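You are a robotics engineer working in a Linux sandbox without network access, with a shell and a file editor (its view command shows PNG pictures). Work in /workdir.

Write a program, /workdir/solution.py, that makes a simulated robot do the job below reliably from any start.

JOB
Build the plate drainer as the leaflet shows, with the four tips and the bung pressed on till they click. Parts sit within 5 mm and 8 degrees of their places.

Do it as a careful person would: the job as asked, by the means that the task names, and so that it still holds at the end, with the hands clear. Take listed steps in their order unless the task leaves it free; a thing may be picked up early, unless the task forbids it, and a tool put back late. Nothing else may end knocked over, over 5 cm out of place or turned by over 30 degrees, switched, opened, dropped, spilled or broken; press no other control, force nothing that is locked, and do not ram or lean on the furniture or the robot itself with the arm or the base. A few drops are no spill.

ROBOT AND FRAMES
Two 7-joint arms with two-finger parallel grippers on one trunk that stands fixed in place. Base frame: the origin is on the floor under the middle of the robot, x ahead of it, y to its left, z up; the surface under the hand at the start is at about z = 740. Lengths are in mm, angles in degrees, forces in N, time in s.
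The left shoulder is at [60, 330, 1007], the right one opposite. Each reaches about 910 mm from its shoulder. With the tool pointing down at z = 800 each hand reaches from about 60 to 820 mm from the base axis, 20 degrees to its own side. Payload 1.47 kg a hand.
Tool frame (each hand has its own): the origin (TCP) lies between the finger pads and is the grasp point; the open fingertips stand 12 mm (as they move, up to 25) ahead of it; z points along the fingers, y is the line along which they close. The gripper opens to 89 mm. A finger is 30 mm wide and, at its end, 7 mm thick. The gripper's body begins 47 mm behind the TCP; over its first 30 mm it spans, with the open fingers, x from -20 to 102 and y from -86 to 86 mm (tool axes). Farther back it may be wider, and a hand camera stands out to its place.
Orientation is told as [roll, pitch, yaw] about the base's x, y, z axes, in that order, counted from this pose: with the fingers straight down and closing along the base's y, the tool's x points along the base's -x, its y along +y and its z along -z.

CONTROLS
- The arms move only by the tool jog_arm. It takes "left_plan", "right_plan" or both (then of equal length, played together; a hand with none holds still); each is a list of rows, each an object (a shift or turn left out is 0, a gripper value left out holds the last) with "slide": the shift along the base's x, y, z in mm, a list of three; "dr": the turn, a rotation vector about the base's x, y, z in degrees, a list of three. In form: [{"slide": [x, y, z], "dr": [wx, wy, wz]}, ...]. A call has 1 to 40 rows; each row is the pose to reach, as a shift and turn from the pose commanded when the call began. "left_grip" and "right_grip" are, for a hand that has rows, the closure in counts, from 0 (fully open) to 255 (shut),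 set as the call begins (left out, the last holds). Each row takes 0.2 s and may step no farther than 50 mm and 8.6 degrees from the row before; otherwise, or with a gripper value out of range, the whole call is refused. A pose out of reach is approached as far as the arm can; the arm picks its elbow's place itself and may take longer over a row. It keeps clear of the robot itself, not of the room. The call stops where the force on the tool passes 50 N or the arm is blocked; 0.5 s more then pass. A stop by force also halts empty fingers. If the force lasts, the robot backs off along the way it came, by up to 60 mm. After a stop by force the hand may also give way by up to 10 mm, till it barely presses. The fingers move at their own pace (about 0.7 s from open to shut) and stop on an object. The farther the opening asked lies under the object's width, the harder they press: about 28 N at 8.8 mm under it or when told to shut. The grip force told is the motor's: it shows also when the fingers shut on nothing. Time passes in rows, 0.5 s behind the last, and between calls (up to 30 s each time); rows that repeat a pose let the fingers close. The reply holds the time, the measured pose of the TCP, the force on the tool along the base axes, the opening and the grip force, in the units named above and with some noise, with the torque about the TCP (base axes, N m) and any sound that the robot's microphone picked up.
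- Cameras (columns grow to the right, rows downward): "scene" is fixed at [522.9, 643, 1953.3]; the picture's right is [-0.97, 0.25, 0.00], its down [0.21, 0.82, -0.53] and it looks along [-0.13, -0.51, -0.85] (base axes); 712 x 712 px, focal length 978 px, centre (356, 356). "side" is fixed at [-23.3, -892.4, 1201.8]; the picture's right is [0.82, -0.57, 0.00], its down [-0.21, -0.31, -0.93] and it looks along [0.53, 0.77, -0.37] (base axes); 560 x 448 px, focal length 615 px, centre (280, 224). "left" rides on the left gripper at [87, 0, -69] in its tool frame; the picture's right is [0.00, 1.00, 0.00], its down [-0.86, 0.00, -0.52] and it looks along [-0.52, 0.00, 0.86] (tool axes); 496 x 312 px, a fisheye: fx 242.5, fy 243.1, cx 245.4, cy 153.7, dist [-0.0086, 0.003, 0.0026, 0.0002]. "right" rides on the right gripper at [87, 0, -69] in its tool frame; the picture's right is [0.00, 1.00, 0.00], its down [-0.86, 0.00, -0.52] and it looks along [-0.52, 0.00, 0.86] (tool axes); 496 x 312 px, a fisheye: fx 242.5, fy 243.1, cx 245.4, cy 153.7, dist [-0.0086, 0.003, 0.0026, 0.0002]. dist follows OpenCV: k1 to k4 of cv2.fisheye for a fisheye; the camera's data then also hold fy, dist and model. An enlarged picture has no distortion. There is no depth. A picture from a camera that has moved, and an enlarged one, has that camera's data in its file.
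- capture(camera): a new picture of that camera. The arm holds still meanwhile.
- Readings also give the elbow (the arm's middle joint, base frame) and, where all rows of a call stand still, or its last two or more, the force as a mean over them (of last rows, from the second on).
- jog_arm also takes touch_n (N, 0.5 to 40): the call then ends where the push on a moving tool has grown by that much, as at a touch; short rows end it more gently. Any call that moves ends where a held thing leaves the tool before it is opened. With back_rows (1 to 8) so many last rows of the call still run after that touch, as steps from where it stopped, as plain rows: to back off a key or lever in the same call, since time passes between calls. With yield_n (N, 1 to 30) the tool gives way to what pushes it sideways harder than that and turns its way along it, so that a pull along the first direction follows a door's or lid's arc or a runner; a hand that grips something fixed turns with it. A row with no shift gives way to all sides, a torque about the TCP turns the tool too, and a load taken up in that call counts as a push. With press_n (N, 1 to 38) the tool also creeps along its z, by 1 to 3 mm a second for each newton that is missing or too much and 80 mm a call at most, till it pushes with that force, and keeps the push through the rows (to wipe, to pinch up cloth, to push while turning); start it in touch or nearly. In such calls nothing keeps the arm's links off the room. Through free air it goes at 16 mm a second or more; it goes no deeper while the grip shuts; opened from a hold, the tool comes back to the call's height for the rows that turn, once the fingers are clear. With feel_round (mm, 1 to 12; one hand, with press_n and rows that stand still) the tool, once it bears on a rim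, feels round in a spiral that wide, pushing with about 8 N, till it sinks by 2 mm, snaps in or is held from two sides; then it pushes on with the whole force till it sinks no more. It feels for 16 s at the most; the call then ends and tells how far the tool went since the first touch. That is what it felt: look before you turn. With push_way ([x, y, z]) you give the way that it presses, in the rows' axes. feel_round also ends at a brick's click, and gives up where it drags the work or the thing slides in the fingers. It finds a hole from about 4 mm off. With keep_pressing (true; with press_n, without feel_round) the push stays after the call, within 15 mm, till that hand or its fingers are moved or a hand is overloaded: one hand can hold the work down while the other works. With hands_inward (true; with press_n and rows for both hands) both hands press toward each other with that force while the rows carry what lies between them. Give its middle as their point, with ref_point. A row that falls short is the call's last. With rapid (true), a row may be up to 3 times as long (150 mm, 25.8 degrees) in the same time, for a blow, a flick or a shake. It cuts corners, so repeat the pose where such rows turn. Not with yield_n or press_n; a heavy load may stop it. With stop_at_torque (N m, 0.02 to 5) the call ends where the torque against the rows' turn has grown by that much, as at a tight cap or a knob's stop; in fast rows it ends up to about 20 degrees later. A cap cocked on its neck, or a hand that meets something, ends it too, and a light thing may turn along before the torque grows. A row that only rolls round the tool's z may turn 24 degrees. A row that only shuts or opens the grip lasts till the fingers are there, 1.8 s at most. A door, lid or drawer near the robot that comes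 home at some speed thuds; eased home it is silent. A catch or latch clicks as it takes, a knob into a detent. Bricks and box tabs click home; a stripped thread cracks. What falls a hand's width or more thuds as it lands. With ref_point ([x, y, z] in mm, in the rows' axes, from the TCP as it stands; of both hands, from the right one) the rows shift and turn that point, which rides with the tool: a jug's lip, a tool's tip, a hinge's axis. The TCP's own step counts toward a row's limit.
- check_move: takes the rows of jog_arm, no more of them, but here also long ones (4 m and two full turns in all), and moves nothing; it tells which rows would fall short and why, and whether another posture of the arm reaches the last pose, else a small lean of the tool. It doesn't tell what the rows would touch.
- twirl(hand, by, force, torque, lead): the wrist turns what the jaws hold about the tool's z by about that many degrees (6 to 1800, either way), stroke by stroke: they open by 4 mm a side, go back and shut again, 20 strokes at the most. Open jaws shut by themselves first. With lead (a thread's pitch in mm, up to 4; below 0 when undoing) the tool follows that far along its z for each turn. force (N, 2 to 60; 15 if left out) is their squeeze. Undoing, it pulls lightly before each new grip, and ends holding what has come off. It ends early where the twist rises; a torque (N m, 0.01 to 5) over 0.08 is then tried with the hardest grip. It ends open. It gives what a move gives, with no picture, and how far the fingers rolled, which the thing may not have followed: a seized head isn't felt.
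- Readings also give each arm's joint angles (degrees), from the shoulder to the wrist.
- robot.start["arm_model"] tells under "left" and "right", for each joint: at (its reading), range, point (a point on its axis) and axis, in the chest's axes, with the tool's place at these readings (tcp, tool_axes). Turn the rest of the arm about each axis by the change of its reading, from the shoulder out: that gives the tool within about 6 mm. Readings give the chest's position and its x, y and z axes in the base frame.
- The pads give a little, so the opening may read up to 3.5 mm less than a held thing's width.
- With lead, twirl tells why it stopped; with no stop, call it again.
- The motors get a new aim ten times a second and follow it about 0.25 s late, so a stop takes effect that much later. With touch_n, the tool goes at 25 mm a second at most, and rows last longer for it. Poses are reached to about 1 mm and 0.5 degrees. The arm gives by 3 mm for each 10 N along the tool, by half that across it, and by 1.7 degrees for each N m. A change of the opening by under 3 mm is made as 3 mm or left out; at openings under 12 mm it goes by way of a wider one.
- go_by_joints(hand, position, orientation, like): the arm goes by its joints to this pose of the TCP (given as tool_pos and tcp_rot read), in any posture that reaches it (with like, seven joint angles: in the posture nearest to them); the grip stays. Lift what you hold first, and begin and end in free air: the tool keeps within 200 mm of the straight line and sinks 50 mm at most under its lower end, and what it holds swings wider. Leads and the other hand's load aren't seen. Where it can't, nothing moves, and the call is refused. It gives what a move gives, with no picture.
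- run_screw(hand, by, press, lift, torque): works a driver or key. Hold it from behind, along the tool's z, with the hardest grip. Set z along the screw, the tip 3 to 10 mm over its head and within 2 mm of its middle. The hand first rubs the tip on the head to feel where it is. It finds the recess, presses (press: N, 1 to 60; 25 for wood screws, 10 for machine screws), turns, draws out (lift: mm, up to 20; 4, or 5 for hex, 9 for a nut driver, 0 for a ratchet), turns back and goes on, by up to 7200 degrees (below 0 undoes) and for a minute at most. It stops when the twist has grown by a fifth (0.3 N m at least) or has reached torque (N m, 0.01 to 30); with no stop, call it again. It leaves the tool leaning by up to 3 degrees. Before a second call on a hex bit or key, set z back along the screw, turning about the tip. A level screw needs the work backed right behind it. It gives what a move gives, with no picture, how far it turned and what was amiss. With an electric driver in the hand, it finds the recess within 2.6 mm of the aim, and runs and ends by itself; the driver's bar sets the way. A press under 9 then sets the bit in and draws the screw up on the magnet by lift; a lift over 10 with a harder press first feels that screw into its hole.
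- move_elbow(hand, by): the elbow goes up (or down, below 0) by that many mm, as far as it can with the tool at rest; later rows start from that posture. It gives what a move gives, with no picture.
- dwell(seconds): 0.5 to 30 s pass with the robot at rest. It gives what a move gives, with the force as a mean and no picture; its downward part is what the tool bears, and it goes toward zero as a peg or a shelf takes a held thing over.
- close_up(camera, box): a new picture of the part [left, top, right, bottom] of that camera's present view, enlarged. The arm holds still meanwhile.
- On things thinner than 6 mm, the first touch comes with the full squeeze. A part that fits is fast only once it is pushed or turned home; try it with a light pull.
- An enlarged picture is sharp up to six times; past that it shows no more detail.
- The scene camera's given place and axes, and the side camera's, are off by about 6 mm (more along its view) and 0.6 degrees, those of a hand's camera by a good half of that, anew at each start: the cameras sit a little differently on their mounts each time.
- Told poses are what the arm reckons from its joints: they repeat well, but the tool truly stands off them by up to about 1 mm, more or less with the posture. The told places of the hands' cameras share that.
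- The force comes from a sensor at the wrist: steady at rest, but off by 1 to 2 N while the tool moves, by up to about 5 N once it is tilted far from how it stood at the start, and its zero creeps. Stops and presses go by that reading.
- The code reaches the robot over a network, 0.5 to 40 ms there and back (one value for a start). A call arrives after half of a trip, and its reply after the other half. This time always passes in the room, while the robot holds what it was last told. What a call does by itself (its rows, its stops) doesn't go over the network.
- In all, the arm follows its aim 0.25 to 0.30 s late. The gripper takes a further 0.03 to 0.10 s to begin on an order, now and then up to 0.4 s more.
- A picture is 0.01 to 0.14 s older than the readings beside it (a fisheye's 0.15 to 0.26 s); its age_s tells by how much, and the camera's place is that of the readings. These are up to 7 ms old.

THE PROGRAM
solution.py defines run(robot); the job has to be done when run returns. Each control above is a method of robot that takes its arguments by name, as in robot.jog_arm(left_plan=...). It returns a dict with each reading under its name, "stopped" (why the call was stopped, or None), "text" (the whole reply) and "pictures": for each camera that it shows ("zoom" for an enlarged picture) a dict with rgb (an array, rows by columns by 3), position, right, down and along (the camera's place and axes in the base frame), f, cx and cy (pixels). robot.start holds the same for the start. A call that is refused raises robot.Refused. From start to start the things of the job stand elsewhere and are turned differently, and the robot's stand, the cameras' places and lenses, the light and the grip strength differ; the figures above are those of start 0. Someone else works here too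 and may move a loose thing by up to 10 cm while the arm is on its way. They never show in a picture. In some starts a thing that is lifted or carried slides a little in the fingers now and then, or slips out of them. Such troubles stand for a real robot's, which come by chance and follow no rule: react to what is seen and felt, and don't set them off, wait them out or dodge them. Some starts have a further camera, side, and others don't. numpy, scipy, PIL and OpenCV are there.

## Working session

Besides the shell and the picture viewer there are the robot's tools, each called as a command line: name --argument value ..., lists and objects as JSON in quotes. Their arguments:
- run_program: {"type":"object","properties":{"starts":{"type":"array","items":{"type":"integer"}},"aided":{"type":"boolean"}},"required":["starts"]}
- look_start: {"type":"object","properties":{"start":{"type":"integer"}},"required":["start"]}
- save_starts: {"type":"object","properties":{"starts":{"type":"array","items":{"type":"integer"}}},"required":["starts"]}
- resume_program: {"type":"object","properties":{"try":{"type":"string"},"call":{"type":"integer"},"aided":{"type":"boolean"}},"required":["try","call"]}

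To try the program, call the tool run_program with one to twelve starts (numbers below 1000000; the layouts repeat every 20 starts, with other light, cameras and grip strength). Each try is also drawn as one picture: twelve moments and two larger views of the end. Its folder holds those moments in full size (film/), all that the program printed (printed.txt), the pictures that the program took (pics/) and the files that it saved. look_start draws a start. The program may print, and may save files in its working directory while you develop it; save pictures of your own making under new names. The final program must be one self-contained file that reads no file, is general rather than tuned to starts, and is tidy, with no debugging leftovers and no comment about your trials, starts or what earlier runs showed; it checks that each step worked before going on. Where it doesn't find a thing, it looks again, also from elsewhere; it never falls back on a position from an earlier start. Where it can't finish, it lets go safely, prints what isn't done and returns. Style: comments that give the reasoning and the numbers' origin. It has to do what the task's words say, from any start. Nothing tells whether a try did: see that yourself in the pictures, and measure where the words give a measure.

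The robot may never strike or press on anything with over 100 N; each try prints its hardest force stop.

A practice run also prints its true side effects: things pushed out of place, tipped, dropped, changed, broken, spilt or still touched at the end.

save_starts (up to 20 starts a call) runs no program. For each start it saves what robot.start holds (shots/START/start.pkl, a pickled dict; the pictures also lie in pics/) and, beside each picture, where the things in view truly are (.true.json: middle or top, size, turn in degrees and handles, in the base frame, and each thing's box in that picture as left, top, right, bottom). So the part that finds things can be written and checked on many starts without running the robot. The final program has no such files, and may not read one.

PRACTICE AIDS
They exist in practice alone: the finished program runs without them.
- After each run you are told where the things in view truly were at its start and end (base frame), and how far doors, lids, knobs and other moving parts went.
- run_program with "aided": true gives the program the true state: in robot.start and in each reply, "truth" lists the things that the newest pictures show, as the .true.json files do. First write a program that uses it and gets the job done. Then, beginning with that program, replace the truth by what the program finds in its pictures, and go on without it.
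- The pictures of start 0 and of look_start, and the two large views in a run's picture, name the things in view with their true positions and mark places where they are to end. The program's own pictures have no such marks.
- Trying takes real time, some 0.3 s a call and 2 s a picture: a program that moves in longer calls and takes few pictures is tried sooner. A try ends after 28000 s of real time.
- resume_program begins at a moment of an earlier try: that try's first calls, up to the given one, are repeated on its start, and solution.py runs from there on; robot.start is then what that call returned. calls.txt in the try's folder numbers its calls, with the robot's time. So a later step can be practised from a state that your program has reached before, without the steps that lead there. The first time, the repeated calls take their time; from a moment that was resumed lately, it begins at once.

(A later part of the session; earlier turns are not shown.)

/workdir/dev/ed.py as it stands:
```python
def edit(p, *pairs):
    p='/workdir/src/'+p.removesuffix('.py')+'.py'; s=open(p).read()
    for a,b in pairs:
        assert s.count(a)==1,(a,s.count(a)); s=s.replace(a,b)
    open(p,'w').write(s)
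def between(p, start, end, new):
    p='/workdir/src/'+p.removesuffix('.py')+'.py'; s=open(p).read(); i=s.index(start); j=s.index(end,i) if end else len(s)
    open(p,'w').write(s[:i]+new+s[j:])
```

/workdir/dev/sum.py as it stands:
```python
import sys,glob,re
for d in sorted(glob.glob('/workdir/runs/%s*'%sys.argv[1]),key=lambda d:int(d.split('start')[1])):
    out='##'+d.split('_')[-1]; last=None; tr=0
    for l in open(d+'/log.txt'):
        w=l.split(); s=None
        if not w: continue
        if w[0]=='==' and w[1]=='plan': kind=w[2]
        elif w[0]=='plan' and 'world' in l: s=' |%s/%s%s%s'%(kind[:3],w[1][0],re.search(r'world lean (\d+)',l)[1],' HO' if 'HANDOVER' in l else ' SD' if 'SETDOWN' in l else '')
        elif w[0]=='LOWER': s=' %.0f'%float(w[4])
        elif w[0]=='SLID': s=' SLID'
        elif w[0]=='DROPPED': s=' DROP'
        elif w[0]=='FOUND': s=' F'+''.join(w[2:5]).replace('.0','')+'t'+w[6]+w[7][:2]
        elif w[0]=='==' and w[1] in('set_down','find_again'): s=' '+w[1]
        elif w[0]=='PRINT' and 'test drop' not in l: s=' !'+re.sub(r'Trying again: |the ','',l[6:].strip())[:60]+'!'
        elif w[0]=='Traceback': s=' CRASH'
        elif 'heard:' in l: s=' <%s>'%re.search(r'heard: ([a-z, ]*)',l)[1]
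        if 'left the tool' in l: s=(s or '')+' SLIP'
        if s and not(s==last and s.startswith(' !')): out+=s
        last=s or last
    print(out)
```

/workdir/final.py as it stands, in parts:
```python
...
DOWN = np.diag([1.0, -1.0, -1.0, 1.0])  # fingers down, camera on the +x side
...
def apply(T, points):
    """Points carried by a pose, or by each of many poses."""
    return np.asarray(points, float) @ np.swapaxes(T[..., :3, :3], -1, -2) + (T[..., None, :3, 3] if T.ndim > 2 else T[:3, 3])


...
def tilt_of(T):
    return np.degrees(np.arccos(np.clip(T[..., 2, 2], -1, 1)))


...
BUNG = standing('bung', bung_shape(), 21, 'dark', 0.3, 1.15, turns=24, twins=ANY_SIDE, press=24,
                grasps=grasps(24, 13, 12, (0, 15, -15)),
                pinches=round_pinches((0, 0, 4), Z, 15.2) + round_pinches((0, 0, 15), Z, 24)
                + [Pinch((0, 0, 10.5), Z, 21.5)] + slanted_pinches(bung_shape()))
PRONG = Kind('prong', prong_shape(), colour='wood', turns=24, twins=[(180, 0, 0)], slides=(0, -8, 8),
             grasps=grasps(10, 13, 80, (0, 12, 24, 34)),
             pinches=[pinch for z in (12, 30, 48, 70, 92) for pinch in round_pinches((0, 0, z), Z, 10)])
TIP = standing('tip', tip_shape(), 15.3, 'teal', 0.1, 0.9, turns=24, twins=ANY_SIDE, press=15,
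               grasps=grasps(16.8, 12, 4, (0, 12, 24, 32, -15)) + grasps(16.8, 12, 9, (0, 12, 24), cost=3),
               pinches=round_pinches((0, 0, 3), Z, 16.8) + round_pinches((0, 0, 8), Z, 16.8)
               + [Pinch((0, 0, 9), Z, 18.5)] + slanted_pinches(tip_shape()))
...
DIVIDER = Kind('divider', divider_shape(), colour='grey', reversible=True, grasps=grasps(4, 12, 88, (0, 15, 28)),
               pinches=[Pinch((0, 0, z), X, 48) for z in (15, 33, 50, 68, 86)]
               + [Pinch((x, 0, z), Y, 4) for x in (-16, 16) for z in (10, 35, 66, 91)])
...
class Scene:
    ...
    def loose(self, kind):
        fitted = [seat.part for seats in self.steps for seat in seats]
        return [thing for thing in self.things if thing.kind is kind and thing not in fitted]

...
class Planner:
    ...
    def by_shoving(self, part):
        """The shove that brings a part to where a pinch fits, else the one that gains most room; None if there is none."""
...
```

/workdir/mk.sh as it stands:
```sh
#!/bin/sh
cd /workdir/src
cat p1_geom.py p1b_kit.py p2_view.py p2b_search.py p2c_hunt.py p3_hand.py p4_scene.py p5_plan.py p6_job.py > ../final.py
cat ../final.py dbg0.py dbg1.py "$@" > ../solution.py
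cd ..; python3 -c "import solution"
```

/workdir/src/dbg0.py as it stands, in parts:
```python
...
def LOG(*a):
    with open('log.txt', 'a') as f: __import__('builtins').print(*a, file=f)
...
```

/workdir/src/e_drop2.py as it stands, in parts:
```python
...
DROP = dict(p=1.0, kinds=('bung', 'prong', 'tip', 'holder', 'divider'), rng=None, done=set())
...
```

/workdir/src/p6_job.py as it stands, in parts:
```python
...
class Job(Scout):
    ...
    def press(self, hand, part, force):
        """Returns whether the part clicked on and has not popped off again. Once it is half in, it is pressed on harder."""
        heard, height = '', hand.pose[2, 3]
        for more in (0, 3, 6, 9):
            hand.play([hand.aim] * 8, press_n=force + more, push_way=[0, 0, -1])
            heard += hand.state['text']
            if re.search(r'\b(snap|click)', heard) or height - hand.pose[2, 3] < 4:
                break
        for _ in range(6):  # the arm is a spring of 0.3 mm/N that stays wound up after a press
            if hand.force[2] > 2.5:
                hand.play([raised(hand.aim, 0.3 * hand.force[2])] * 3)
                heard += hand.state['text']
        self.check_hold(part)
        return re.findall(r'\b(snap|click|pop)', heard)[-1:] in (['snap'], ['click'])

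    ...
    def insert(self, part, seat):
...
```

```bash
cd /workdir && cat > tmp/edit.py <<'E'
import sys; sys.path.insert(0,'dev')
from ed import *
edit('p6_job',
("press_n=force + more, push_way","press_n=min(force + more, 36), push_way"))
E
python3 tmp/edit.py; cat tmp/x1.py
```

```text
# Monte Carlo cases: generate once, replay later.  usage: x1.py gen | run kind [ids]
import sys; sys.path.insert(0,'dev')
from mock import *
REST={'rail':[(90,0,0)],'hoop':[(90,0,0)],'bung':[(90,0,0),(90,0,0),(180,0,0)],'prong':[(90,0,0)],'tip':[(90,0,0),(90,0,0),(180,0,0)],'holder':[(90,0,0),(0,90,0)],'divider':[(90,0,0)]}
sts=sorted(int(f[9:-4]) for f in glob.glob('tmp/scene*.pkl'))
def case(name,rep):
    rng=np.random.default_rng([rep,len(name),ord(name[0])])
    st=rng.choice(sts); j=scene_job(st); kind=KINDS[name]; seats=list(itertools.chain(*j.scene.steps))
    seat=rng.choice([s for s in seats if s.kind is kind])
    for s in seats[:seats.index(seat)]: s.take(j.scene.loose(s.kind)[0])
    part=j.scene.loose(kind)[0]; ter=j.scene.terrain(part); r=REST[name][rep%len(REST[name])]
    while 1:
        p=part.middle+rng.random()*(seat.pose[:3,3]-part.middle)+rng.normal(size=3)*50
        T=flat(*p[:2],800,rng.uniform(0,360))@pose(turn=r)@pose(-kind.shape.middle)
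        P=apply(T,kind.shape.skin(4)); h=read(ter,P)
        if np.ptp(h)<1 and h.max()<770 and read(j.scene.safe,p): break
    T=raised(T,h.max()+(h.max()>741)-P[:,2].min()); j.note(part,T)
    return st,j,seat,part,T,ter
def picture(name,rep,st,part,T,ter,text=''):
    im=cv2.resize(cv2.cvtColor(np.clip((ter-740)*1.8+40,0,255).astype(np.uint8),cv2.COLOR_GRAY2BGR),None,fx=3,fy=3,interpolation=0)
    for q in (apply(T,part.kind.shape.edges[:,:3])[:,:2]-GRID[0,0])/CELL*3+1.5: cv2.circle(im,q.astype(int),1,(0,0,255),-1)
    c=((T[:2,3]-GRID[0,0])/CELL*3).astype(int); im=cv2.copyMakeBorder(im,150,150,150,150,0)[c[1]:c[1]+300,c[0]:c[0]+300]
    im=np.ascontiguousarray(np.transpose(im,(1,0,2))[::-1,::-1]); cv2.putText(im,'%s#%d s%d %s'%(name,rep,st,text),(5,15),0,.5,(0,255,255)); return im
if __name__=='__main__':
  ims=[]
  for name in sys.argv[2:]:
    out=[]; ok=0; reps=eval(sys.argv[1])
    for rep in reps:
        st,j,seat,part,T,ter=case(name,rep); m=mock(j); t=time.time(); log=[]; plan=j.planner.plan
        def pl(seat):
            p=plan(seat)
            if p.stroke is not None: log.append('SH%.0f/%.0f:%.0f'%(norm(p.stroke),norm(p.via[:3,3]-p.part.pose[:3,3]),tilt_of(p.part.pose@p.grasp.tool@DOWN))); return p
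            log.append('%s%d%s(%.0f)'%(p.hand.name[0],tilt_of(p.part.pose@p.grasp.tool@DOWN)+.1,'H' if p.taker else 'S' if p.via is not None else '',p.cost)); return p
        j.planner.plan=pl
        try:
            for k in range(16):
                if seat.part is None: j.advance(seat)
        except (Trouble,Hopeless) as e:
            n=len(list(itertools.islice(j.planner.pinches(part,j.hands),50)))
            log.append('**'+str(e)[:12]+str(np.round(part.middle))+' pinches %d'%n)
        if seat.part is None: ims.append(picture(name,rep,st,part,T,ter))
        else: ok+=1
        out.append('#%d '%rep+'>'.join(log)+' %.0fs'%(time.time()-t))
    print(name,'%d/%d'%(ok,len(reps)),' | '.join(out),flush=True)
  if ims: sheet(ims,5,'tmp/mc_%s.png'%sys.argv[2])
```

```bash
cd /workdir && tail -6 /tmp/bash_jobs.1000/0e40bfa06795/stdout | cut -c1-2500
```

```text
divider 20 z [15, 37, 40, 101, 110]
12.079201698303223
111:BUNG = standing('bung', bung_shape(), 21, 'dark', 0.3, 1.15, turns=24, twins=ANY_SIDE, press=24,
118:TIP = standing('tip', tip_shape(), 15.3, 'teal', 0.1, 0.9, turns=24, twins=ANY_SIDE, press=15,
prong 30/30 #0 SH70/70:0>r5H(14) 5s | #1 l5H(9) 2s | #2 r37S(24)>l0H(8) 5s | #3 SH25/19:7>r7H(20) 6s | #4 r12H(22) 2s | #5 r7H(13) 2s | #6 l0S(3)>l0H(7) 13s | #7 SH15/14:0>l23H(24) 6s | #8 r5H(10) 3s | #9 SH15/15:7>SH15/15:7>SH15/10:0>SH40/40:0>r5H(19) 21s | #10 r0H(10) 2s | #11 r52S(22)>r0H(7) 4s | #12 r0H(12) 2s | #13 SH100/97:0>r0H(16) 6s | #14 l7S(8)>r0H(8) 6s | #15 SH100/97:0>l0H(16) 6s | #16
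tip 28/30 #0 SH25/14:7>SH140/137:25>l9H(18) 25s | #1 r5H(13) 9s | #2 l0H(22) 18s | #3 l5H(17) 18s | #4 l23H(25) 15s | #5 l45H(22) 10s | #6 l10S(19)>l7H(12) 28s | #7 **no hand can [620.  99. 756.] pinches 0 3s | #8 r0H(38) 4s | #9 l9S(15)>l12(3) 31s | #10 l0H(17) 20s | #11 l7H(23) 22s | #12 r0H(16) 20s | #13 l23H(20) 27s | #14 l7H(23) 23s | #15 r0S(38)>r5H(20) 28s | #16 l0H(13) 6s | #17 l7H(46) 3s 
```

View /workdir/tmp/mc_prong.png

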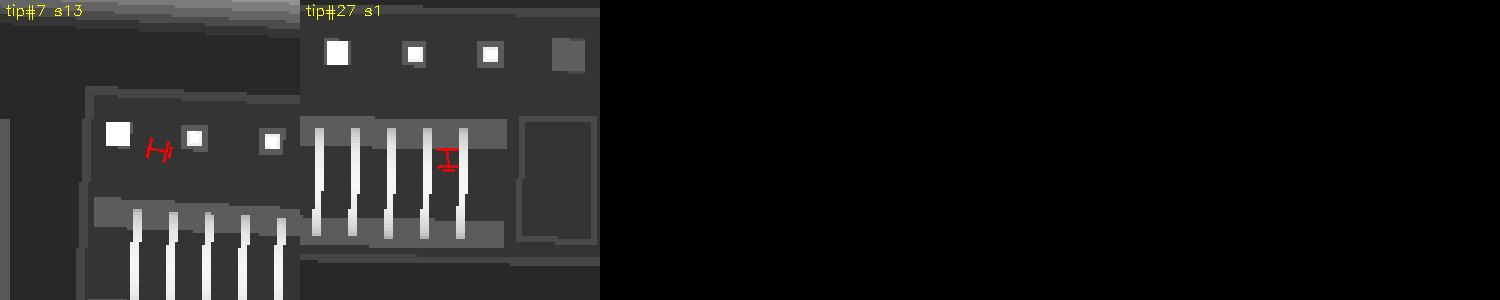

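```bash
cd /workdir && cat > src/e_shove.py <<'E'
# development: every fallen part is shoved once before it is picked
DROP['p'] = 0.6
_plan0 = Planner.plan
def plan(self, seat):
    part = next((p for p in self.scene.loose(seat.kind) if p.fallen and not p.shoved_from), None)
    if part is not None and part.kind in (TIP, BUNG, PRONG, DIVIDER):
        r = self.by_shoving(part)
        if r is not None:
            LOG('== plan', part.kind.name); LOG('   plan', r.hand.name, 'FORCED SHOVE', np.round(r.stroke), 'from', np.round(part.middle), 'to', np.round(apply(r.via, part.kind.shape.middle)), 'world lean %.0f' % tilt_of(part.pose @ r.grasp.tool @ DOWN))
            return r
    return _plan0(self, seat)
Planner.plan = plan
E
sed -i "s/' HO' if 'HANDOVER' in l/' SH' if 'SHOVE' in l else ' HO' if 'HANDOVER' in l/" dev/sum.py; ./mk.sh e_drop2.py e_shove.py
```

```text
(no output)
```

run_program --starts '[2,11,12,13]'

```text
start 2: the program ran to its end; ended at 1498 s after 1065 calls; force stops 0; side effects: none; picture: runs/025_start2/film.png
truly, at the start (base frame, mm): drip base middle [583.0, -93.0, 754.0], turned -89.0 degrees; hoop rail middle [379.0, 16.0, 751.0], turned -93.0 degrees; hoop rail middle [354.0, -247.0, 751.0], turned -107.0 degrees; plate hoop middle [468.0, 151.0, 798.0], turned 7.0 degrees; plate hoop middle [502.0, 155.0, 798.0], turned 7.0 degrees; plate hoop middle [536.0, 159.0, 798.0], turned 7.0 degrees; plate hoop middle [570.0, 163.0, 798.0], turned 7.0 degrees; plate hoop middle [603.0, 167.0, 798.0], turned 7.0 degrees; plate hoop middle [637.0, 171.0, 798.0], turned 7.0 degrees; glass prong middle [502.0, -312.0, 801.0], turned -88.0 degrees; glass prong middle [546.0, -311.0, 801.0], turned -88.0 degrees;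 glass prong middle [590.0, -310.0, 801.0], turned -88.0 degrees; glass prong middle [634.0, -308.0, 801.0], turned -88.0 degrees; cutlery holder middle [744.0, -403.0, 784.0], turned -177.0 degrees; cutlery divider middle [458.0, -408.0, 795.0], turned -75.0 degrees; cutlery divider middle [493.0, -399.0, 795.0], turned -75.0 degrees
truly, at the end (base frame, mm): drip base middle [583.0, -93.0, 754.0], turned -89.0 degrees; hoop rail middle [585.0, -55.0, 758.0], turned -89.0 degrees; hoop rail middle [501.0, -56.0, 758.0], turned -89.0 degrees; plate hoop middle [544.0, -128.0, 801.0], turned -89.0 degrees; plate hoop middle [544.0, -100.0, 801.0], turned 90.0 degrees; plate hoop middle [543.0, -70.0, 801.0], turned 91.0 degrees; plate hoop middle [543.0, -40.0, 801.0], turned 91.0 degrees; plate hoop middle [543.0, -9.0, 801.0], turned 91.0 degrees; plate hoop middle [543.0, 20.0, 801.0], turned 91.0 degrees; glass prong middle [650.0, -24.0, 804.0], turned -14.0 degrees; glass prong middle [652.0, -152.0, 804.0], turned -74.0 degrees; glass prong middle [651.0, -88.0, 804.0], turned 148.0 degrees; glass prong middle [650.0, 40.0, 804.0], turned 148.0 degrees; cutlery holder middle [548.0, -210.0, 791.0], turned -89.0 degrees; cutlery divider middle [534.0, -211.0, 802.0], turned 91.0 degrees; cutlery divider middle [536.0, -294.0, 768.0], turned 4.0 degrees
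oncatenate, zip(*self.shoves(part, terrain)))
                                                 ~~~^^^^^^^^^^^^^^^^^^^^^^^^^^^^^
  File "solution.py", line 1577, in shoves
    pushing[:, 2] = lower[:, 2].min() + random.uniform(2, min(np.ptp(np.r_[lower, upper][:, 2]) - 3, 16), count) - face[..., 2].min(1)
                                        ~~~~~~~~~~~~~~^^^^^^^^^^^^^^^^^^^^^^^^^^^^^^^^^^^^^^^^^^^^^^^^^^^^^^^^^^
  File "numpy/random/_generator.pyx", line 1098, in numpy.random._generator.Generator.uniform
  File "numpy/random/_common.pyx", line 635, in numpy.random._common.cont
  File "numpy/random/_common.pyx", line 433, in numpy.random._common.check_constraint
ValueError: high - low < 0

start 11: the program ran to its end; ended at 1227 s after 854 calls; force stops 0; side effects: none; picture: runs/025_start11/film.png
truly, at the start (base frame, mm): drip base middle [469.0, -84.0, 754.0], turned 85.0 degrees; hoop rail middle [308.0, 24.0, 751.0], turned 88.0 degrees; hoop rail middle [318.0, -232.0, 751.0], turned -88.0 degrees; plate hoop middle [438.0, 174.0, 798.0], turned -3.0 degrees; plate hoop middle [472.0, 172.0, 798.0], turned -3.0 degrees; plate hoop middle [506.0, 170.0, 798.0], turned -3.0 degrees; plate hoop middle [540.0, 168.0, 798.0], turned -3.0 degrees; plate hoop middle [574.0, 166.0, 798.0], turned -3.0 degrees; plate hoop middle [608.0, 165.0, 798.0], turned -3.0 degrees; glass prong middle [456.0, -300.0, 801.0], turned -89.0 degrees; glass prong middle [500.0, -299.0, 801.0], turned -89.0 degrees; glass prong middle [544.0, -298.0, 801.0], turned -89.0 degrees; glass prong middle [588.0, -297.0, 801.0], turned -89.0 degrees; cutlery holder middle [558.0, -421.0, 784.0], turned -168.0 degrees; cutlery divider middle [380.0, -405.0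, 795.0], turned -94.0 degrees; cutlery divider middle [416.0, -407.0, 795.0], turned -94.0 degrees
truly, at the end (base frame, mm): drip base middle [469.0, -84.0, 754.0], turned 85.0 degrees; hoop rail middle [547.0, -129.0, 758.0], turned 85.0 degrees; hoop rail middle [464.0, -121.0, 758.0], turned -95.0 degrees; plate hoop middle [498.0, -199.0, 801.0], turned -95.0 degrees; plate hoop middle [501.0, -172.0, 801.0], turned -95.0 degrees; plate hoop middle [504.0, -142.0, 801.0], turned 85.0 degrees; plate hoop middle [507.0, -110.0, 801.0], turned 85.0 degrees; plate hoop middle [510.0, -80.0, 801.0], turned 85.0 degrees; plate hoop middle [512.0, -51.0, 801.0], turned 85.0 degrees; glass prong middle [389.0, -209.0, 804.0], turned -50.0 degrees; glass prong middle [395.0, -146.0, 804.0], turned -147.0 degrees; glass prong middle [400.0, -82.0, 804.0], turned -50.0 degrees; glass prong middle [406.0, -18.0, 804.0], turned -50.0 degrees; cutlery holder middle [515.0, 29.0, 791.0], turned -95.0 degrees; cutlery divider middle [325.0, 69.0, 742.0], turned 12.0 degrees; cutlery divider middle [530.0, 27.0, 802.0], turned 85.0 degrees
oncatenate, zip(*self.shoves(part, terrain)))
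                                                 ~~~^^^^^^^^^^^^^^^^^^^^^^^^^^^^^
  File "solution.py", line 1577, in shoves
    pushing[:, 2] = lower[:, 2].min() + random.uniform(2, min(np.ptp(np.r_[lower, upper][:, 2]) - 3, 16), count) - face[..., 2].min(1)
                                        ~~~~~~~~~~~~~~^^^^^^^^^^^^^^^^^^^^^^^^^^^^^^^^^^^^^^^^^^^^^^^^^^^^^^^^^^
  File "numpy/random/_generator.pyx", line 1098, in numpy.random._generator.Generator.uniform
  File "numpy/random/_common.pyx", line 635, in numpy.random._common.cont
  File "numpy/random/_common.pyx", line 433, in numpy.random._common.check_constraint
ValueError: high - low < 0

start 12: the program ran to its end; ended at 2244 s after 1427 calls; force stops 0; side effects: none; picture: runs/025_start12/film.png
truly, at the start (base frame, mm): drip base middle [593.0, -40.0, 754.0], turned -90.0 degrees; hoop rail middle [433.0, 83.0, 751.0], turned -96.0 degrees; hoop rail middle [412.0, -255.0, 751.0], turned -91.0 degrees; plate hoop middle [555.0, 289.0, 798.0], turned -10.0 degrees; plate hoop middle [588.0, 283.0, 798.0], turned -10.0 degrees; plate hoop middle [622.0, 277.0, 798.0], turned -10.0 degrees; plate hoop middle [655.0, 272.0, 798.0], turned -10.0 degrees; plate hoop middle [689.0, 266.0, 798.0], turned -10.0 degrees; plate hoop middle [722.0, 260.0, 798.0], turned -10.0 degrees; glass prong middle [512.0, -244.0, 801.0], turned -90.0 degrees; glass prong middle [556.0, -245.0, 801.0], turned -90.0 degrees; glass prong middle [600.0, -245.0, 801.0], turned -90.0 degrees; glass prong middle [644.0, -245.0, 801.0], turned -90.0 degrees; cutlery holder middle [673.0, -353.0, 784.0], turned 142.0 degrees; cutlery divider middle [545.0, -332.0, 795.0], turned -63.0 degrees; cutlery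 divider middle [577.0, -316.0, 795.0], turned -63.0 degrees
truly, at the end (base frame, mm): drip base middle [593.0, -40.0, 754.0], turned -90.0 degrees; hoop rail middle [595.0, -2.0, 758.0], turned -90.0 degrees; hoop rail middle [511.0, -2.0, 758.0], turned -90.0 degrees; plate hoop middle [553.0, -77.0, 801.0], turned -90.0 degrees; plate hoop middle [553.0, -49.0, 801.0], turned -90.0 degrees; plate hoop middle [554.0, -17.0, 801.0], turned -90.0 degrees; plate hoop middle [553.0, 11.0, 801.0], turned -90.0 degrees; plate hoop middle [553.0, 43.0, 801.0], turned -90.0 degrees; plate hoop middle [552.0, 73.0, 801.0], turned -90.0 degrees; glass prong middle [661.0, 92.0, 804.0], turned -90.0 degrees; glass prong middle [661.0, -36.0, 804.0], turned 71.0 degrees; glass prong middle [661.0, -100.0, 804.0], turned -105.0 degrees; glass prong middle [688.0, -93.0, 752.0], turned 1.0 degrees; cutlery holder middle [558.0, -156.0, 791.0], turned 90.0 degrees; cutlery divider middle [543.0, -156.0, 802.0], turned -90.0 degrees; cutlery divider middle [575.0, -320.0, 766.0], turned 1.0 degrees
SKIP prong the prong could not be put in
oncatenate, zip(*self.shoves(part, terrain)))
                                                 ~~~^^^^^^^^^^^^^^^^^^^^^^^^^^^^^
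  File "solution.py", line 1577, in shoves
    pushing[:, 2] = lower[:, 2].min() + random.uniform(2, min(np.ptp(np.r_[lower, upper][:, 2]) - 3, 16), count) - face[..., 2].min(1)
                                        ~~~~~~~~~~~~~~^^^^^^^^^^^^^^^^^^^^^^^^^^^^^^^^^^^^^^^^^^^^^^^^^^^^^^^^^^
  File "numpy/random/_generator.pyx", line 1098, in numpy.random._generator.Generator.uniform
  File "numpy/random/_common.pyx", line 635, in numpy.random._common.cont
  File "numpy/random/_common.pyx", line 433, in numpy.random._common.check_constraint
ValueError: high - low < 0

start 13: the program ran to its end; ended at 2746 s after 1761 calls; force stops 0; side effects: none; picture: runs/025_start13/film.png
truly, at the start (base frame, mm): drip base middle [558.0, 5.0, 754.0], turned -93.0 degrees; hoop rail middle [377.0, 149.0, 751.0], turned -95.0 degrees; hoop rail middle [362.0, -118.0, 751.0], turned -74.0 degrees; plate hoop middle [458.0, 280.0, 798.0], turned 0.0 degrees; plate hoop middle [492.0, 280.0, 798.0], turned 0.0 degrees; plate hoop middle [526.0, 280.0, 798.0], turned 0.0 degrees; plate hoop middle [560.0, 280.0, 798.0], turned 0.0 degrees; plate hoop middle [594.0, 280.0, 798.0], turned 0.0 degrees; plate hoop middle [628.0, 280.0, 798.0], turned 0.0 degrees; glass prong middle [479.0, -203.0, 801.0], turned -89.0 degrees; glass prong middle [523.0, -203.0, 801.0], turned -89.0 degrees; glass prong middle [567.0, -202.0, 801.0], turned -89.0 degrees; glass prong middle [611.0, -201.0, 801.0], turned -89.0 degrees; cutlery holder middle [756.0, -268.0, 784.0], turned 29.0 degrees; cutlery divider middle [576.0, -280.0, 795.0], turned -106.0 degrees; cutlery divider middle [611.0, -290.0, 795.0], turned -106.0 degrees
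truly, at the end (base frame, mm): drip base middle [558.0, 4.0, 754.0], turned -93.0 degrees; hoop rail middle [478.0, 46.0, 758.0], turned -93.0 degrees; hoop rail middle [562.0, 42.0, 758.0], turned -93.0 degrees; plate hoop middle [516.0, -31.0, 801.0], turned 87.0 degrees; plate hoop middle [517.0, -3.0, 801.0], turned 87.0 degrees; plate hoop middle [519.0, 27.0, 801.0], turned 87.0 degrees; plate hoop middle [521.0, 57.0, 801.0], turned 87.0 degrees; plate hoop middle [522.0, 87.0, 801.0], turned 87.0 degrees; plate hoop middle [524.0, 117.0, 801.0], turned 87.0 degrees; glass prong middle [656.0, 76.0, 752.0], turned -1.0 degrees; glass prong middle [630.0, 69.0, 804.0], turned -31.0 degrees; glass prong middle [626.0, 5.0, 804.0], turned 33.0 degrees; glass prong middle [623.0, -59.0, 804.0], turned -78.0 degrees; cutlery holder middle [517.0, -109.0, 791.0], turned 87.0 degrees; cutlery divider middle [502.0, -109.0, 802.0], turned 88.0 degrees; cutlery divider middle [588.0, -58.0, 793.0], turned -85.0 degrees
SKIP prong the prong could not be put in
SKIP divider no hand can get at the divider
The plate drainer is built.
```

```bash
cd /workdir; python3 dev/sum.py 025 | sed 's/ <snap>/*/g; s/|hoo[^|]*//g; s/|rai[^|]*//g'
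```

```text
##start2 |bun/r15 DROP F[395,-309,750]t0st |bun/r15 10* |pro/r12 DROP F[713,-130,745]t90fa |pro/r7 SH F[712,-132,746]t90fa |pro/r0 HO 0 F[650,40,804]t0se |pro/r12 20 -0 |pro/r0 DROP F[606,-240,761]t101fa |pro/r7 SH F[614,-232,761]t100fa |pro/r15 HO 0 F[651,-88,804]t0se |pro/r0 0 |tip/r12 8* |tip/l12 <thud> DROP F[694,140,748]t93fa |tip/l7 SH F[664,232,748]t91fa |tip/l0 HO 7* |tip/r12 DROP F[466,261,749]t1st |tip/r12 8* |tip/r0 DROP F[578,-224,756]t0fa |tip/r7 SH F[563,-220,756]t0fa |tip/r0 7* |hol/r0 -0 |div/r0 DROP F[464,-269,791]t180fa |div/r7 SH F[419,-270,791]t180fa |div/r0 0 |div/r0 DROP F[536,-294,767]t90fa CRASH !oncatenate, zip(*self.shoves(part, terrain)))!
##start11 |bun/l15 DROP F[404,1,759]t42fa |bun/r0 SH F[403,7,762]t137fa |bun/l15 HO 8* |pro/r0 0 |pro/r0 0 |pro/r0 DROP F[405,-186,804]t0fa |pro/r7 SH F[361,-162,763]t79fa |pro/r46 -0 F[395,-145,804]t0se |pro/r0 19 -0 |tip/r0 7* |tip/l0 7* |tip/l0 DROP F[507,39,755]t91fa |tip/l0 SH F[512,39,756]t94fa |tip/r0 SD set_down F[630,-17,748]t92fa |tip/r5 HO 8* |tip/l15 7* |hol/r0 12 -0 |div/r0 0 |div/r0 DROP F[326,70,742]t90fa CRASH !oncatenate, zip(*self.shoves(part, terrain)))!
##start12 |bun/r0 DROP F[469,-121,751]t2st |bun/r2 9* |pro/l12 0 |pro/r12 DROP F[689,-94,752]t90fa |pro/r7 SH F[689,-94,752]t90fa |pro/r15 SH F[688,-94,752]t90fa |pro/r0 SH F[688,-94,752]t90fa |pro/r15 SH F[690,-92,753]t90fa |pro/r0 SH F[689,-93,752]t90fa |pro/r0 SH F[690,-92,753]t90fa |pro/r15 SH F[688,-92,752]t90fa |pro/r15 SH F[688,-93,752]t90fa |pro/r0 SH F[688,-90,752]t90fa |pro/r7 SH F[688,-92,752]t90fa |pro/r0 SH F[688,-92,752]t90fa |pro/r7 SH F[688,-93,752]t90fa !SKIP prong prong could not be put in! |pro/r12 DROP F[625,-35,752]t90fa |pro/r0 SH F[624,-38,752]t90fa |pro/r31 HO 18 -2 F[662,-34,805]t0se |pro/r0 -0 |tip/l0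 <thud> DROP F[664,111,766]t5fa |tip/l7 SH F[640,137,750]t145fa |tip/l6 HO 7* |tip/r12 DROP F[503,181,749]t88fa |tip/l7 SH F[503,181,749]t88fa |tip/l15 SD set_down F[427,35,749]t0st |tip/r12 7* |tip/r12 DROP F[489,178,749]t1st |tip/r13 8* |hol/r0 DROP F[672,-309,784]t0st |hol/r0 12 -1 |div/r0 DROP F[471,-199,759]t72fa |div/r7 SH F[469,-198,758]t73fa |div/l3 HO 1 |div/r0 DROP F[576,-320,764]t90fa CRASH !oncatenate, zip(*self.shoves(part, terrain)))!
##start13 |bun/l15 9* |pro/l12 DROP F[658,78,752]t90fa |pro/l7 SH F[658,79,752]t90fa |pro/l0 SH F[658,79,752]t90fa |pro/l0 SH F[658,79,752]t90fa |pro/l15 SH F[657,77,752]t90fa |pro/l0 SH F[656,78,752]t90fa |pro/l7 SH F[657,78,752]t90fa |pro/l0 SH F[656,77,752]t90fa |pro/l7 SH F[657,78,752]t90fa |pro/l0 SH F[656,76,752]t90fa |pro/l0 SH F[656,77,752]t90fa |pro/l0 SH F[657,77,752]t90fa |pro/r7 SH F[657,77,752]t90fa !SKIP prong prong could not be put in! |pro/l12 DROP F[601,-77,804]t0fa |pro/r0 SH F[649,-105,762]t80fa |pro/r5 HO !fingers met something on their way to prong.! F[649,-104,762]t80fa |pro/r0 HO -1 F[629,70,804]t0se |pro/r12 DROP F[588,-118,758]t98fa |pro/r0 SH F[589,-116,758]t98fa |pro/r8 HO 0 F[627,6,804]t1se |pro/r0 -0 |tip/l0 DROP F[591,138,757]t144fa |tip/l0 SH F[597,138,756]t178fa |tip/l23 HO 7* |tip/r0 7* |tip/r12 7* |hol/r15 DROP F[711,-227,784]t0st |hol/r0 -1 |div/r0 DROP F[546,-255,758]t107fa |div/r0 SH F[543,-255,757]t107fa |div/r8 HO 84 84 84 1 |div/r0 DROP F[725,-15,766]t91fa |div/l15 SH F[735,-93,786]t151fa !no hand can get at divider.! !SKIP divider no hand can get at divider! !The plate drainer is built.!
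```

```bash
cd /workdir && for s in 12 13; do grep -n -A12 "== shove prong" runs/025_start$s/log.txt | sed 's/J\[[^]]*\] P\[[^]]*\]//; s/^[0-9]*[-:]//' | grep -v "look v\|snap\|== locate" | cut -c1-200 | head -44; echo; done; grep -h "SHOVE" runs/025_start12/log.txt | head -8 | cut -c1-150
```

```text
== shove prong t=515
   r t526.2 n8 [691.2, -123.1, 911.2] hd-5 ln7 miss [0.5, -0.1, -0.4, 0.1, -0.1, -0.2] F [-0.1, -0.2, -0.1] op 0.0   
   r t531.7 n11 [690.4, -123.4, 792.2] hd-5 ln7 miss [-0.3, 0.2, 0.2, 0.1, -0.1, -0.1] F [0.0, -0.2, 0.1] op 0.0  {'touch_n': 4} 
   r t533.4 n5 [690.6, -123.4, 781.4] hd-5 ln7 miss [-0.0, 0.2, -0.4, 0.0, 0.3, -0.1] F [0.0, -0.1, 0.5] op 0.0  {'touch_n': 3} ['stopped in row 5 (right hand): the force on the tool changed by as muc
   r t534.4 n2 [690.6, -123.4, 781.4] hd-5 ln7 miss [0.2, 0.0, -1.2, 0.1, 0.1, -0.0] F [-0.5, -0.3, 2.3] op 0.0   
   r t536.0 n5 [677.6, -130.1, 780.2] hd-5 ln7 miss [-0.1, -0.7, 0.6, -0.0, -0.0, 0.0] F [0.0, -0.2, 0.0] op 0.0  {'touch_n': 5} 
   r t537.6 n5 [677.5, -130.2, 795.3] hd-5 ln7 miss [-0.1, -0.3, 0.2, -0.0, -0.0, -0.1] F [0.0, -0.2, -0.1] op 0.0   
   r t539.1 n5 [677.3, -130.8, 910.4] hd-5 ln7 miss [-0.3, 0.5, 0.4, -0.0, -0.0, 0.0] F [0.2, -0.1, 0.0] op 0.0   
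   r t543.0 n16 [621.4, -131.8, 909.0] hd-120 ln0 miss [0.1, -0.5, 0.0, -0.1, 0.1, -0.1] F [-0.2, -0.4, 0.1] op 88.8   
   r t546.5 n14 [725.2, -183.3, 912.7] hd-20 ln15 miss [0.2, -0.5, -0.4, -0.0, -0.2, 0.0] F [0.0, -0.3, 0.3] op 88.8   
-
== shove prong t=565
   r t576.4 n8 [689.1, -73.9, 911.8] hd-7 ln15 miss [-0.2, -0.2, 0.4, -0.1, -0.1, -0.1] F [0.1, -0.1, 0.1] op 0.0   
   r t582.0 n11 [688.9, -74.4, 793.3] hd-7 ln15 miss [-0.3, 0.4, -0.0, -0.1, -0.2, -0.1] F [-0.1, -0.2, 0.1] op 0.0  {'touch_n': 4} 
   r t583.5 n5 [689.7, -73.8, 781.7] hd-7 ln15 miss [0.4, -0.3, 0.2, -0.1, -0.1, -0.1] F [-0.3, -0.4, 1.4] op 0.0  {'touch_n': 3} 
   r t587.3 n16 [680.8, -4.3, 781.6] hd-7 ln15 miss [-0.5, -0.1, 0.0, -0.0, -0.0, -0.0] F [0.0, -0.4, 0.3] op 0.0  {'touch_n': 5} 
   r t588.9 n5 [680.7, -4.2, 797.0] hd-7 ln15 miss [-0.3, -0.1, -0.4, -0.0, -0.0, -0.0] F [-0.1, -0.4, 0.3] op 0.0   
   r t590.5 n5 [680.8, -4.5, 912.3] hd-7 ln15 miss [-0.0, 0.2, -0.1, 0.1, 0.1, 0.1] F [0.1, -0.2, 0.2] op 0.0   
   r t594.4 n16 [622.7, -55.0, 909.2] hd-120 ln0 miss [0.9, -0.0, -0.2, 0.1, 0.2, 0.2] F [-0.2, -0.3, 0.2] op 88.8   
   r t597.9 n14 [726.9, -106.7, 912.5] hd-20 ln15 miss [-0.1, 0.3, -0.3, -0.2, -0.1, 0.2] F [-0.2, -0.4, 0.2] op 88.8   
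-
== shove prong t=616
   r t627.0 n2 [693.5, -157.0, 909.4] hd-60 ln0 miss [-0.2, -0.2, -0.4, -0.0, 0.1, 0.0] F [-0.3, -0.3, 0.2] op 0.0   
   r t632.5 n11 [692.9, -156.6, 791.6] hd-60 ln0 miss [-0.8, 0.1, 0.4, -0.0, 0.1, 0.0] F [-0.2, -0.4, 0.3] op 0.0  {'touch_n': 4} 
   r t634.2 n5 [693.8, -157.3, 781.8] hd-60 ln0 miss [0.2, -0.3, -1.3, -0.0, 0.0, 0.0] F [-0.1, -0.3, 0.8] op 0.0  {'touch_n': 3} ['stopped in row 5 (right hand): the force on the tool changed by as m
   r t635.2 n2 [693.8, -157.3, 781.8] hd-60 ln0 miss [-0.0, 0.0, -1.2, -0.0, 0.1, -0.0] F [-0.8, -0.6, 2.5] op 0.0   
   r t636.3 n16 [693.8, -156.3, 781.4] hd-60 ln0 miss [63.1, 28.0, -0.1, 0.0, -0.1, -0.0] F [-1.7, -0.6, 3.5] op 0.0  {'touch_n': 5} ['stopped in row 3 (right hand): the force on the tool changed by a
   r t637.9 n5 [694.0, -156.9, 795.5] hd-60 ln0 miss [0.6, 0.1, 0.9, -0.0, 0.1, -0.0] F [-0.3, -0.4, 0.1] op 0.0   
   r t639.6 n5 [693.6, -156.4, 908.4] hd-60 ln0 miss [-0.3, 0.2, 0.6, 0.0, 0.0, -0.0] F [-0.3, -0.4, 0.2] op 0.0   
   r t642.1 n9 [623.7, -55.2, 908.9] hd-120 ln0 miss [0.4, -0.4, 0.1, 0.1, 0.1, -0.0] F [-0.2, -0.5, 0.2] op 88.8   
   r t645.6 n14 [728.1, -106.4, 912.4] hd-20 ln15 miss [0.4, -0.7, -0.0, -0.0, 0.1, 0.0] F [-0.2, -0.5, 0.2] op 88.8   
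-
== shove prong t=664
   r t676.2 n14 [691.1, -89.9, 912.4] hd36 ln15 miss [0.3, -0.2, -0.1, 0.2, 0.1, -0.2] F [-0.2, -0.7, 0.4] op 0.0   
   r t681.8 n11 [690.8, -90.5, 793.7] hd36 ln15 miss [-0.2, 0.1, -0.5, 0.2, -0.0, -0.1] F [-0.1, -0.5, 0.3] op 0.0  {'touch_n': 4} 
   r t683.5 n5 [691.1, -90.3, 783.4] hd36 ln15 miss [0.5, 0.2, -1.6, 0.1, -0.0, -0.1] F [-0.2, -0.3, 0.7] op 0.0  {'touch_n': 3} ['stopped in row 5 (right hand): the force on the tool changed by as mu
   r t684.4 n2 [691.1, -90.3, 783.4] hd36 ln15 miss [0.3, -0.0, -1.2, 0.0, -0.0, 0.0] F [-0.5, -0.5, 2.2] op 0.0   
   r t685.6 n16 [690.1, -87.0, 782.9] hd36 ln15 miss [-34.8, 56.0, -9.5, 0.1, -0.0, 0.0] F [-1.3, -0.8, 1.3] op 0.0  {'touch_n': 5} ['stopped in row 3 (right hand): the force on the tool changed by as
   r t687.1 n5 [690.4, -86.7, 797.1] hd36 ln15 miss [0.2, -0.1, 0.9, -0.0, 0.0, 0.0] F [-0.2, -0.5, 0.0] op 0.0   
   r t688.7 n5 [691.2, -86.7, 912.2] hd36 ln15 miss [0.8, 0.4, 0.3, -0.1, 0.0, -0.0] F [0.0, -0.4, 0.1] op 0.0   
   r t691.8 n12 [622.9, 5.0, 908.3] hd120 ln0 miss [-0.2, -0.7, 0.7, 0.0, 0.0, -0.0] F [-0.2, -0.5, 0.0] op 88.8   
   r t694.9 n12 [711.5, 11.2, 911.9] hd40 ln15 miss [-0.0, 0.1, 0.4, -0.0, 0.2, 0.1] F [0.1, -0.6, -0.1] op 88.8   
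-
== shove prong t=714

== shove prong t=602
   l t636.3 n21 [658.3, 47.9, 910.8] hd-8 ln7 miss [0.0, 0.6, -0.0, -0.2, 0.0, -0.1] F [-0.5, -0.3, -0.2] op 0.0   
   l t641.7 n11 [658.1, 48.7, 793.0] hd-8 ln7 miss [-0.3, -0.2, -0.4, -0.1, 0.0, -0.1] F [-0.5, -0.5, -0.5] op 0.0  {'touch_n': 4} 
   l t643.4 n5 [658.5, 48.6, 782.2] hd-8 ln7 miss [0.2, -0.1, -1.0, -0.1, 0.0, -0.1] F [-0.8, -0.2, 0.1] op 0.0  {'touch_n': 3} ['stopped in row 5 (left hand): the force on the tool changed by as much
   l t644.4 n2 [658.6, 48.5, 782.2] hd-8 ln7 miss [0.3, 0.1, -1.2, 0.0, 0.0, 0.0] F [-0.9, -0.2, 1.7] op 0.0   
   l t645.4 n5 [656.9, 47.8, 781.9] hd-8 ln7 miss [10.7, -7.6, 1.0, -0.1, -0.1, 0.1] F [-1.5, -0.8, 0.9] op 0.0  {'touch_n': 5} ['stopped in row 2 (left hand): the force on the tool changed by as much
   l t646.9 n5 [657.5, 47.9, 796.4] hd-8 ln7 miss [0.5, -0.2, 0.6, -0.0, 0.1, 0.0] F [-0.3, -0.2, -0.2] op 0.0   
   l t648.4 n5 [657.9, 48.1, 910.8] hd-8 ln7 miss [0.7, -0.3, 0.0, 0.0, 0.1, -0.1] F [-0.3, -0.5, -0.3] op 0.0   
   l t652.5 n17 [588.0, 104.9, 908.1] hd120 ln0 miss [-0.5, -0.4, 0.9, 0.0, 0.0, -0.2] F [-0.4, -0.3, -0.1] op 88.5   
   l t655.8 n14 [680.2, 146.4, 908.4] hd20 ln0 miss [0.5, 0.1, 0.6, 0.1, 0.1, -0.0] F [-0.3, -0.4, -0.3] op 88.5   
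-
== shove prong t=691
   l t723.7 n11 [664.1, 106.2, 908.7] hd-57 ln0 miss [-0.1, -0.2, 0.3, -0.0, 0.0, 0.1] F [-0.5, -0.4, -0.4] op 0.0   
   l t729.1 n11 [663.7, 106.2, 792.3] hd-57 ln0 miss [-0.3, 0.1, -0.2, -0.0, 0.0, 0.1] F [0.0, -0.4, -0.1] op 0.0  {'touch_n': 4} 
   l t730.8 n5 [664.1, 105.7, 782.4] hd-57 ln0 miss [0.4, 0.1, -1.8, -0.0, 0.0, 0.1] F [-0.1, -0.2, 0.5] op 0.0  {'touch_n': 3} ['stopped in row 5 (left hand): the force on the tool changed by as much
   l t731.7 n2 [664.1, 105.7, 782.4] hd-57 ln0 miss [0.0, 0.0, -1.2, 0.0, 0.0, -0.0] F [-0.5, 0.1, 2.2] op 0.0   
   l t732.7 n16 [663.9, 104.6, 782.4] hd-57 ln0 miss [-51.3, -46.0, -0.6, 0.0, 0.0, -0.0] F [-0.8, -0.5, 0.6] op 0.0  {'touch_n': 5} ['stopped in row 2 (left hand): the force on the tool changed by as
   l t734.2 n5 [664.2, 105.2, 796.3] hd-57 ln0 miss [-0.3, -0.6, 1.1, 0.0, 0.0, -0.0] F [-0.1, -0.5, -0.4] op 0.0   
   l t735.8 n5 [664.2, 104.9, 908.8] hd-57 ln0 miss [0.1, -0.1, 0.2, -0.0, 0.1, -0.0] F [0.0, -0.3, 0.0] op 0.0   
   l t738.2 n9 [584.8, -23.5, 908.3] hd-120 ln0 miss [-0.2, 0.3, 0.7, 0.1, -0.0, -0.0] F [-0.3, -0.3, -0.6] op 88.8   
   l t741.2 n12 [678.5, -29.2, 912.1] hd-40 ln15 miss [0.1, 0.5, 0.2, -0.2, -0.0, 0.1] F [-0.4, -0.6, -0.5] op 88.8   
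-
== shove prong t=760
   l t792.8 n9 [663.5, 121.3, 909.4] hd-99 ln0 miss [0.8, -0.1, -0.4, 0.1, -0.2, 0.0] F [-0.7, -0.6, -0.2] op 0.0   
   l t798.2 n11 [663.3, 122.8, 792.0] hd-99 ln0 miss [-0.6, 0.3, -0.0, 0.1, -0.2, 0.0] F [0.0, -0.1, -0.3] op 0.0  {'touch_n': 4} 
   l t799.8 n5 [663.8, 122.1, 782.2] hd-99 ln0 miss [-0.0, -0.3, -1.7, -0.3, -0.0, 0.1] F [-0.3, 0.0, 0.0] op 0.0  {'touch_n': 3} ['stopped in row 5 (left hand): the force on the tool changed by as mu
   l t800.8 n2 [664.0, 122.0, 782.1] hd-99 ln0 miss [0.1, -0.2, -1.1, -0.0, 0.0, 0.0] F [-0.4, 0.0, 1.8] op 0.0   
   l t801.8 n21 [663.2, 119.5, 782.6] hd-99 ln0 miss [-97.4, 0.5, -1.0, 0.0, 0.1, 0.0] F [-1.0, -1.1, 2.7] op 0.0  {'touch_n': 5} ['stopped in row 2 (left hand): the force on the tool changed by as mu
   l t803.3 n5 [663.7, 120.9, 796.1] hd-99 ln0 miss [-1.5, -0.3, 1.5, -0.0, -0.1, -0.0] F [0.0, -0.2, -0.1] op 0.0   
   l t804.9 n5 [663.5, 120.5, 908.9] hd-99 ln0 miss [-0.3, -0.0, 0.1, -0.0, -0.0, -0.0] F [-0.1, -0.4, 0.2] op 0.0   
   l t806.7 n6 [582.4, -53.7, 908.7] hd-120 ln0 miss [0.1, -0.1, 0.3, 0.2, -0.3, -0.1] F [-0.2, -0.7, -0.4] op 88.8   
   l t809.7 n12 [676.6, -57.8, 911.8] hd-40 ln15 miss [-0.2, -0.8, 0.4, 0.0, -0.1, -0.1] F [0.1, -0.2, -0.3] op 88.8   
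-
== shove prong t=836
   l t867.6 n4 [657.9, 27.8, 912.5] hd1 ln15 miss [-0.3, -0.2, -0.3, 0.1, 0.2, -0.1] F [-0.2, 0.0, -0.5] op 0.0   
   l t873.1 n11 [658.6, 27.7, 793.1] hd0 ln15 miss [0.2, -0.1, 0.7, 0.1, 0.1, 0.2] F [-0.6, -0.5, -0.2] op 0.0  {'touch_n': 4} 
   l t874.7 n5 [658.5, 27.3, 783.4] hd0 ln15 miss [0.5, 0.3, -1.1, 0.0, 0.2, 0.2] F [-0.7, -0.8, 1.5] op 0.0  {'touch_n': 3} 
   l t875.8 n16 [656.7, 22.7, 782.6] hd0 ln15 miss [15.7, -62.9, 4.5, 0.1, -0.3, 0.1] F [-0.7, -0.3, 0.2] op 0.0  {'touch_n': 5} ['stopped in row 3 (left hand): the force on the tool changed by as muc
   l t877.4 n5 [657.1, 22.6, 797.1] hd0 ln15 miss [0.3, 0.1, 0.6, -0.0, 0.0, -0.0] F [-0.4, -0.4, -0.7] op 0.0   
   l t878.9 n5 [656.9, 22.6, 912.9] hd0 ln15 miss [0.2, 0.0, -0.7, -0.1, 0.1, -0.0] F [-0.8, -0.4, -0.6] op 0.0   
   l t882.9 n17 [584.7, 46.0, 908.9] hd120 ln0 miss [0.2, 0.3, 0.1, -0.0, -0.1, -0.1] F [-0.5, 0.0, -1.1] op 88.8   
   l t886.3 n14 [694.1, 92.9, 912.3] hd20 ln15 miss [0.0, 0.1, -0.0, -0.3, 0.0, -0.1] F [-0.2, -0.4, -0.6] op 88.8   
-
== shove prong t=904

   plan right FORCED SHOVE [-13.  -7.   0.] from [689. -94. 752.] to [ 682. -102.  752.] world lean 7
   plan right cost 11.2 lean 88 at [689.0, -151.0, 752.0] w 0 world lean 15 SHOVE [-8. 70.  0.] 7.5s
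   plan right cost 11.7 lean 90 at [688.0, -151.0, 752.0] w 0 world lean 0 SHOVE [-7. 70.  0.] 7.1s
   plan right cost 11.6 lean 99 at [688.0, -150.0, 752.0] w 0 world lean 15 SHOVE [-5. 70.  0.] 7.1s
   plan right cost 11.4 lean 90 at [690.0, -149.0, 753.0] w 0 world lean 0 SHOVE [-14.  69.   0.] 28.0s
   plan right cost 13.4 lean 90 at [689.0, -150.0, 752.0] w 0 world lean 0 SHOVE [-2. 70.  0.] 8.9s
   plan right cost 11.7 lean 90 at [690.0, -149.0, 753.0] w 0 world lean 15 SHOVE [-7. 70.  0.] 32.7s
   plan right cost 12.1 lean 90 at [689.0, -149.0, 752.0] w 0 world lean 15 SHOVE [-7. 70.  0.] 6.9s
```

```bash
cd /workdir && grep -n "def base_shape" -B14 -A22 src/p1_geom.py | cut -c1-190; grep -n "def prong_shape" -A22 src/p1_geom.py | cut -c1-190; grep -n "def fingertip" -A26 src/p1_geom.py | cut -c1-190; grep -n "531\.\|526\.\|533\." runs/025_start12/calls.txt | cut -c1-120
```

```text
217-
218-
219-# The kit's sizes were measured in enlarged pictures from several sides. A part's origin is the
220-# middle of its underside. The base's x runs toward its pocket, its y toward its sockets. Nearly
221-# all edges have a 1 mm chamfer, so outlines are drawn that much under the true tops.
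222-FLOOR = 7.0
223-STAND_FLOOR = 4.0
224-SOCKETS = [(x, 68.0) for x in (-132.3, -68.3, -4.3, 59.7)]
225-DRAIN = (124.3, 68.0)
226-POCKET = (116.4, -36.2)
227-RAIL_SEATS = [(-38.0, 2.0), (-38.0, -82.0)]
228-RAIL_HOLES = [30.0 * (k - 2.5) for k in range(6)]
229-
230-
231:def base_shape():
232-    s = Shape()
233-    s.walls(0, 0, 160, 106, 0, 16.3, 4.5)
234-    s.solid(0, 0, 160, 106, 0, FLOOR - 1)
235-    for (x, y), inner, outer, top in [(at, 5.7, 9.55, 28) for at in SOCKETS] + [(DRAIN, 7.4, 12.9, 17.2)]:
236-        s.rod(x, y, outer, FLOOR, top)
237-        s.ring(x, y, top, inner)
238-        s.ring(x, y, top, outer)
239-    for (x, y), end in itertools.product(RAIL_SEATS, (-98, 98)):
240-        s.rod(x + end, y, 3.9, FLOOR, 22)
241-        s.ring(x + end, y, 22.7, 3.2)
242-    s.walls(*POCKET, 31.7, 51.7, 0, 18.5, 2.4)
243-    return s
244-
245-
246-def rail_shape():
247-    s = Shape()
248-    s.block(0, 0, 110.2, 11, 0, 21.3)
249-    for (x, radius), z in itertools.product([(x, 3.0) for x in RAIL_HOLES] + [(-98, 4.5), (98, 4.5)], (0, 21.3)):
250-        s.ring(x, 0, z, radius)
251-    return s
252-
253-
276:def prong_shape():
277-    s = Shape(2.5)
278-    s.rod(0, 0, 5, 0.8, 103.3)
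279-    s.rod(0, 0, 3.45, 103.3, 113)
280-    for z, radius in ((0.8, 5), (103.3, 5), (113, 3.45)):
281-        s.ring(0, 0, z, radius)
282-    return s
283-
284-
285-def tip_shape():
286-    s = Shape(1.5)
287-    s.rod(0, 0, 8.2, 0.8, 15.3)
288-    s.solid(0, 0, 4.2, 4.2, 15.3, 18.5, 2)
289-    for z, radius in ((0.8, 3.5), (0.8, 8.2), (15.3, 8.2), (18.5, 4.2)):
290-        s.ring(0, 0, z, radius)
291-    return s
292-
293-
294-def holder_shape():
295-    s = Shape()
296-    s.walls(0, 0, 47.9, 27.9, 0, 87.3, 2.7)
297-    s.solid(0, 0, 47.9, 27.9, 0, 3)
298-    s.rect(0, 0, 0, 47.9, 27.9)
330:def fingertip(opening):
331-    """How far the fingertips stand ahead of the TCP: the linkage swings them back as it opens."""
332-    return np.interp(opening, (0, 16, 36.8, 58, 72, 88.8), (25.0, 25.7, 25.05, 21.9, 18.4, 12.76))
333-
334-
335-def gripper_shape(opening):
336-    """The hand in its tool frame: edges of the fingers that its camera sees, and all its bulk."""
337-    s = Shape(1.5)
338-    tip, pad = fingertip(opening), opening / 2 + np.interp(opening, (36.8, 88.8), (0.26, 0.53))
339-    for side in (1, -1):
340-        s.line((-10, side * pad, tip - 0.65), (10, side * pad, tip - 0.65))
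341-        s.line((-15.45, side * pad, tip - 30), (-15.45, side * pad, tip - 6))
342-        s.line((15.45, side * (pad + 7.03), tip - 12), (15.45, side * (pad + 7.03), tip - 5))
343-        s.line((14.35, side * (pad + 2.6), tip - 0.68), (14.35, side * (pad + 6.2), tip - 0.68))
344-        s.line((7.26, side * (pad + 14.1), tip - 26), (7.26, side * (pad + 14.1), tip - 12.5))
345-        s.solid(0, side * (pad + 3.5), 15.5, 3.5, tip - 36, tip)
346-        s.solid(0, side * (pad + 7), 8, 7.2, tip - 50, tip - 11)
347-        s.solid(0, side * (pad + 12), 18, 12, tip - 50, tip - 33)
348-        s.solid(0, side * (pad + 21), 18, 21, -75, tip - 45)
349-    s.solid(0, 0, 24, 50, -90, -47)
350-    s.solid(0, 0, 40, 50, -200, -90)
351-    s.solid(-48, 0, 18, 22, -135, -78)
352-    return s
353-
354-
355-@functools.cache
356-def hand_shape(opening):
391:391 526.2 s jog_arm
392:392 531.7 s jog_arm
393:393 533.4 s jog_arm
```

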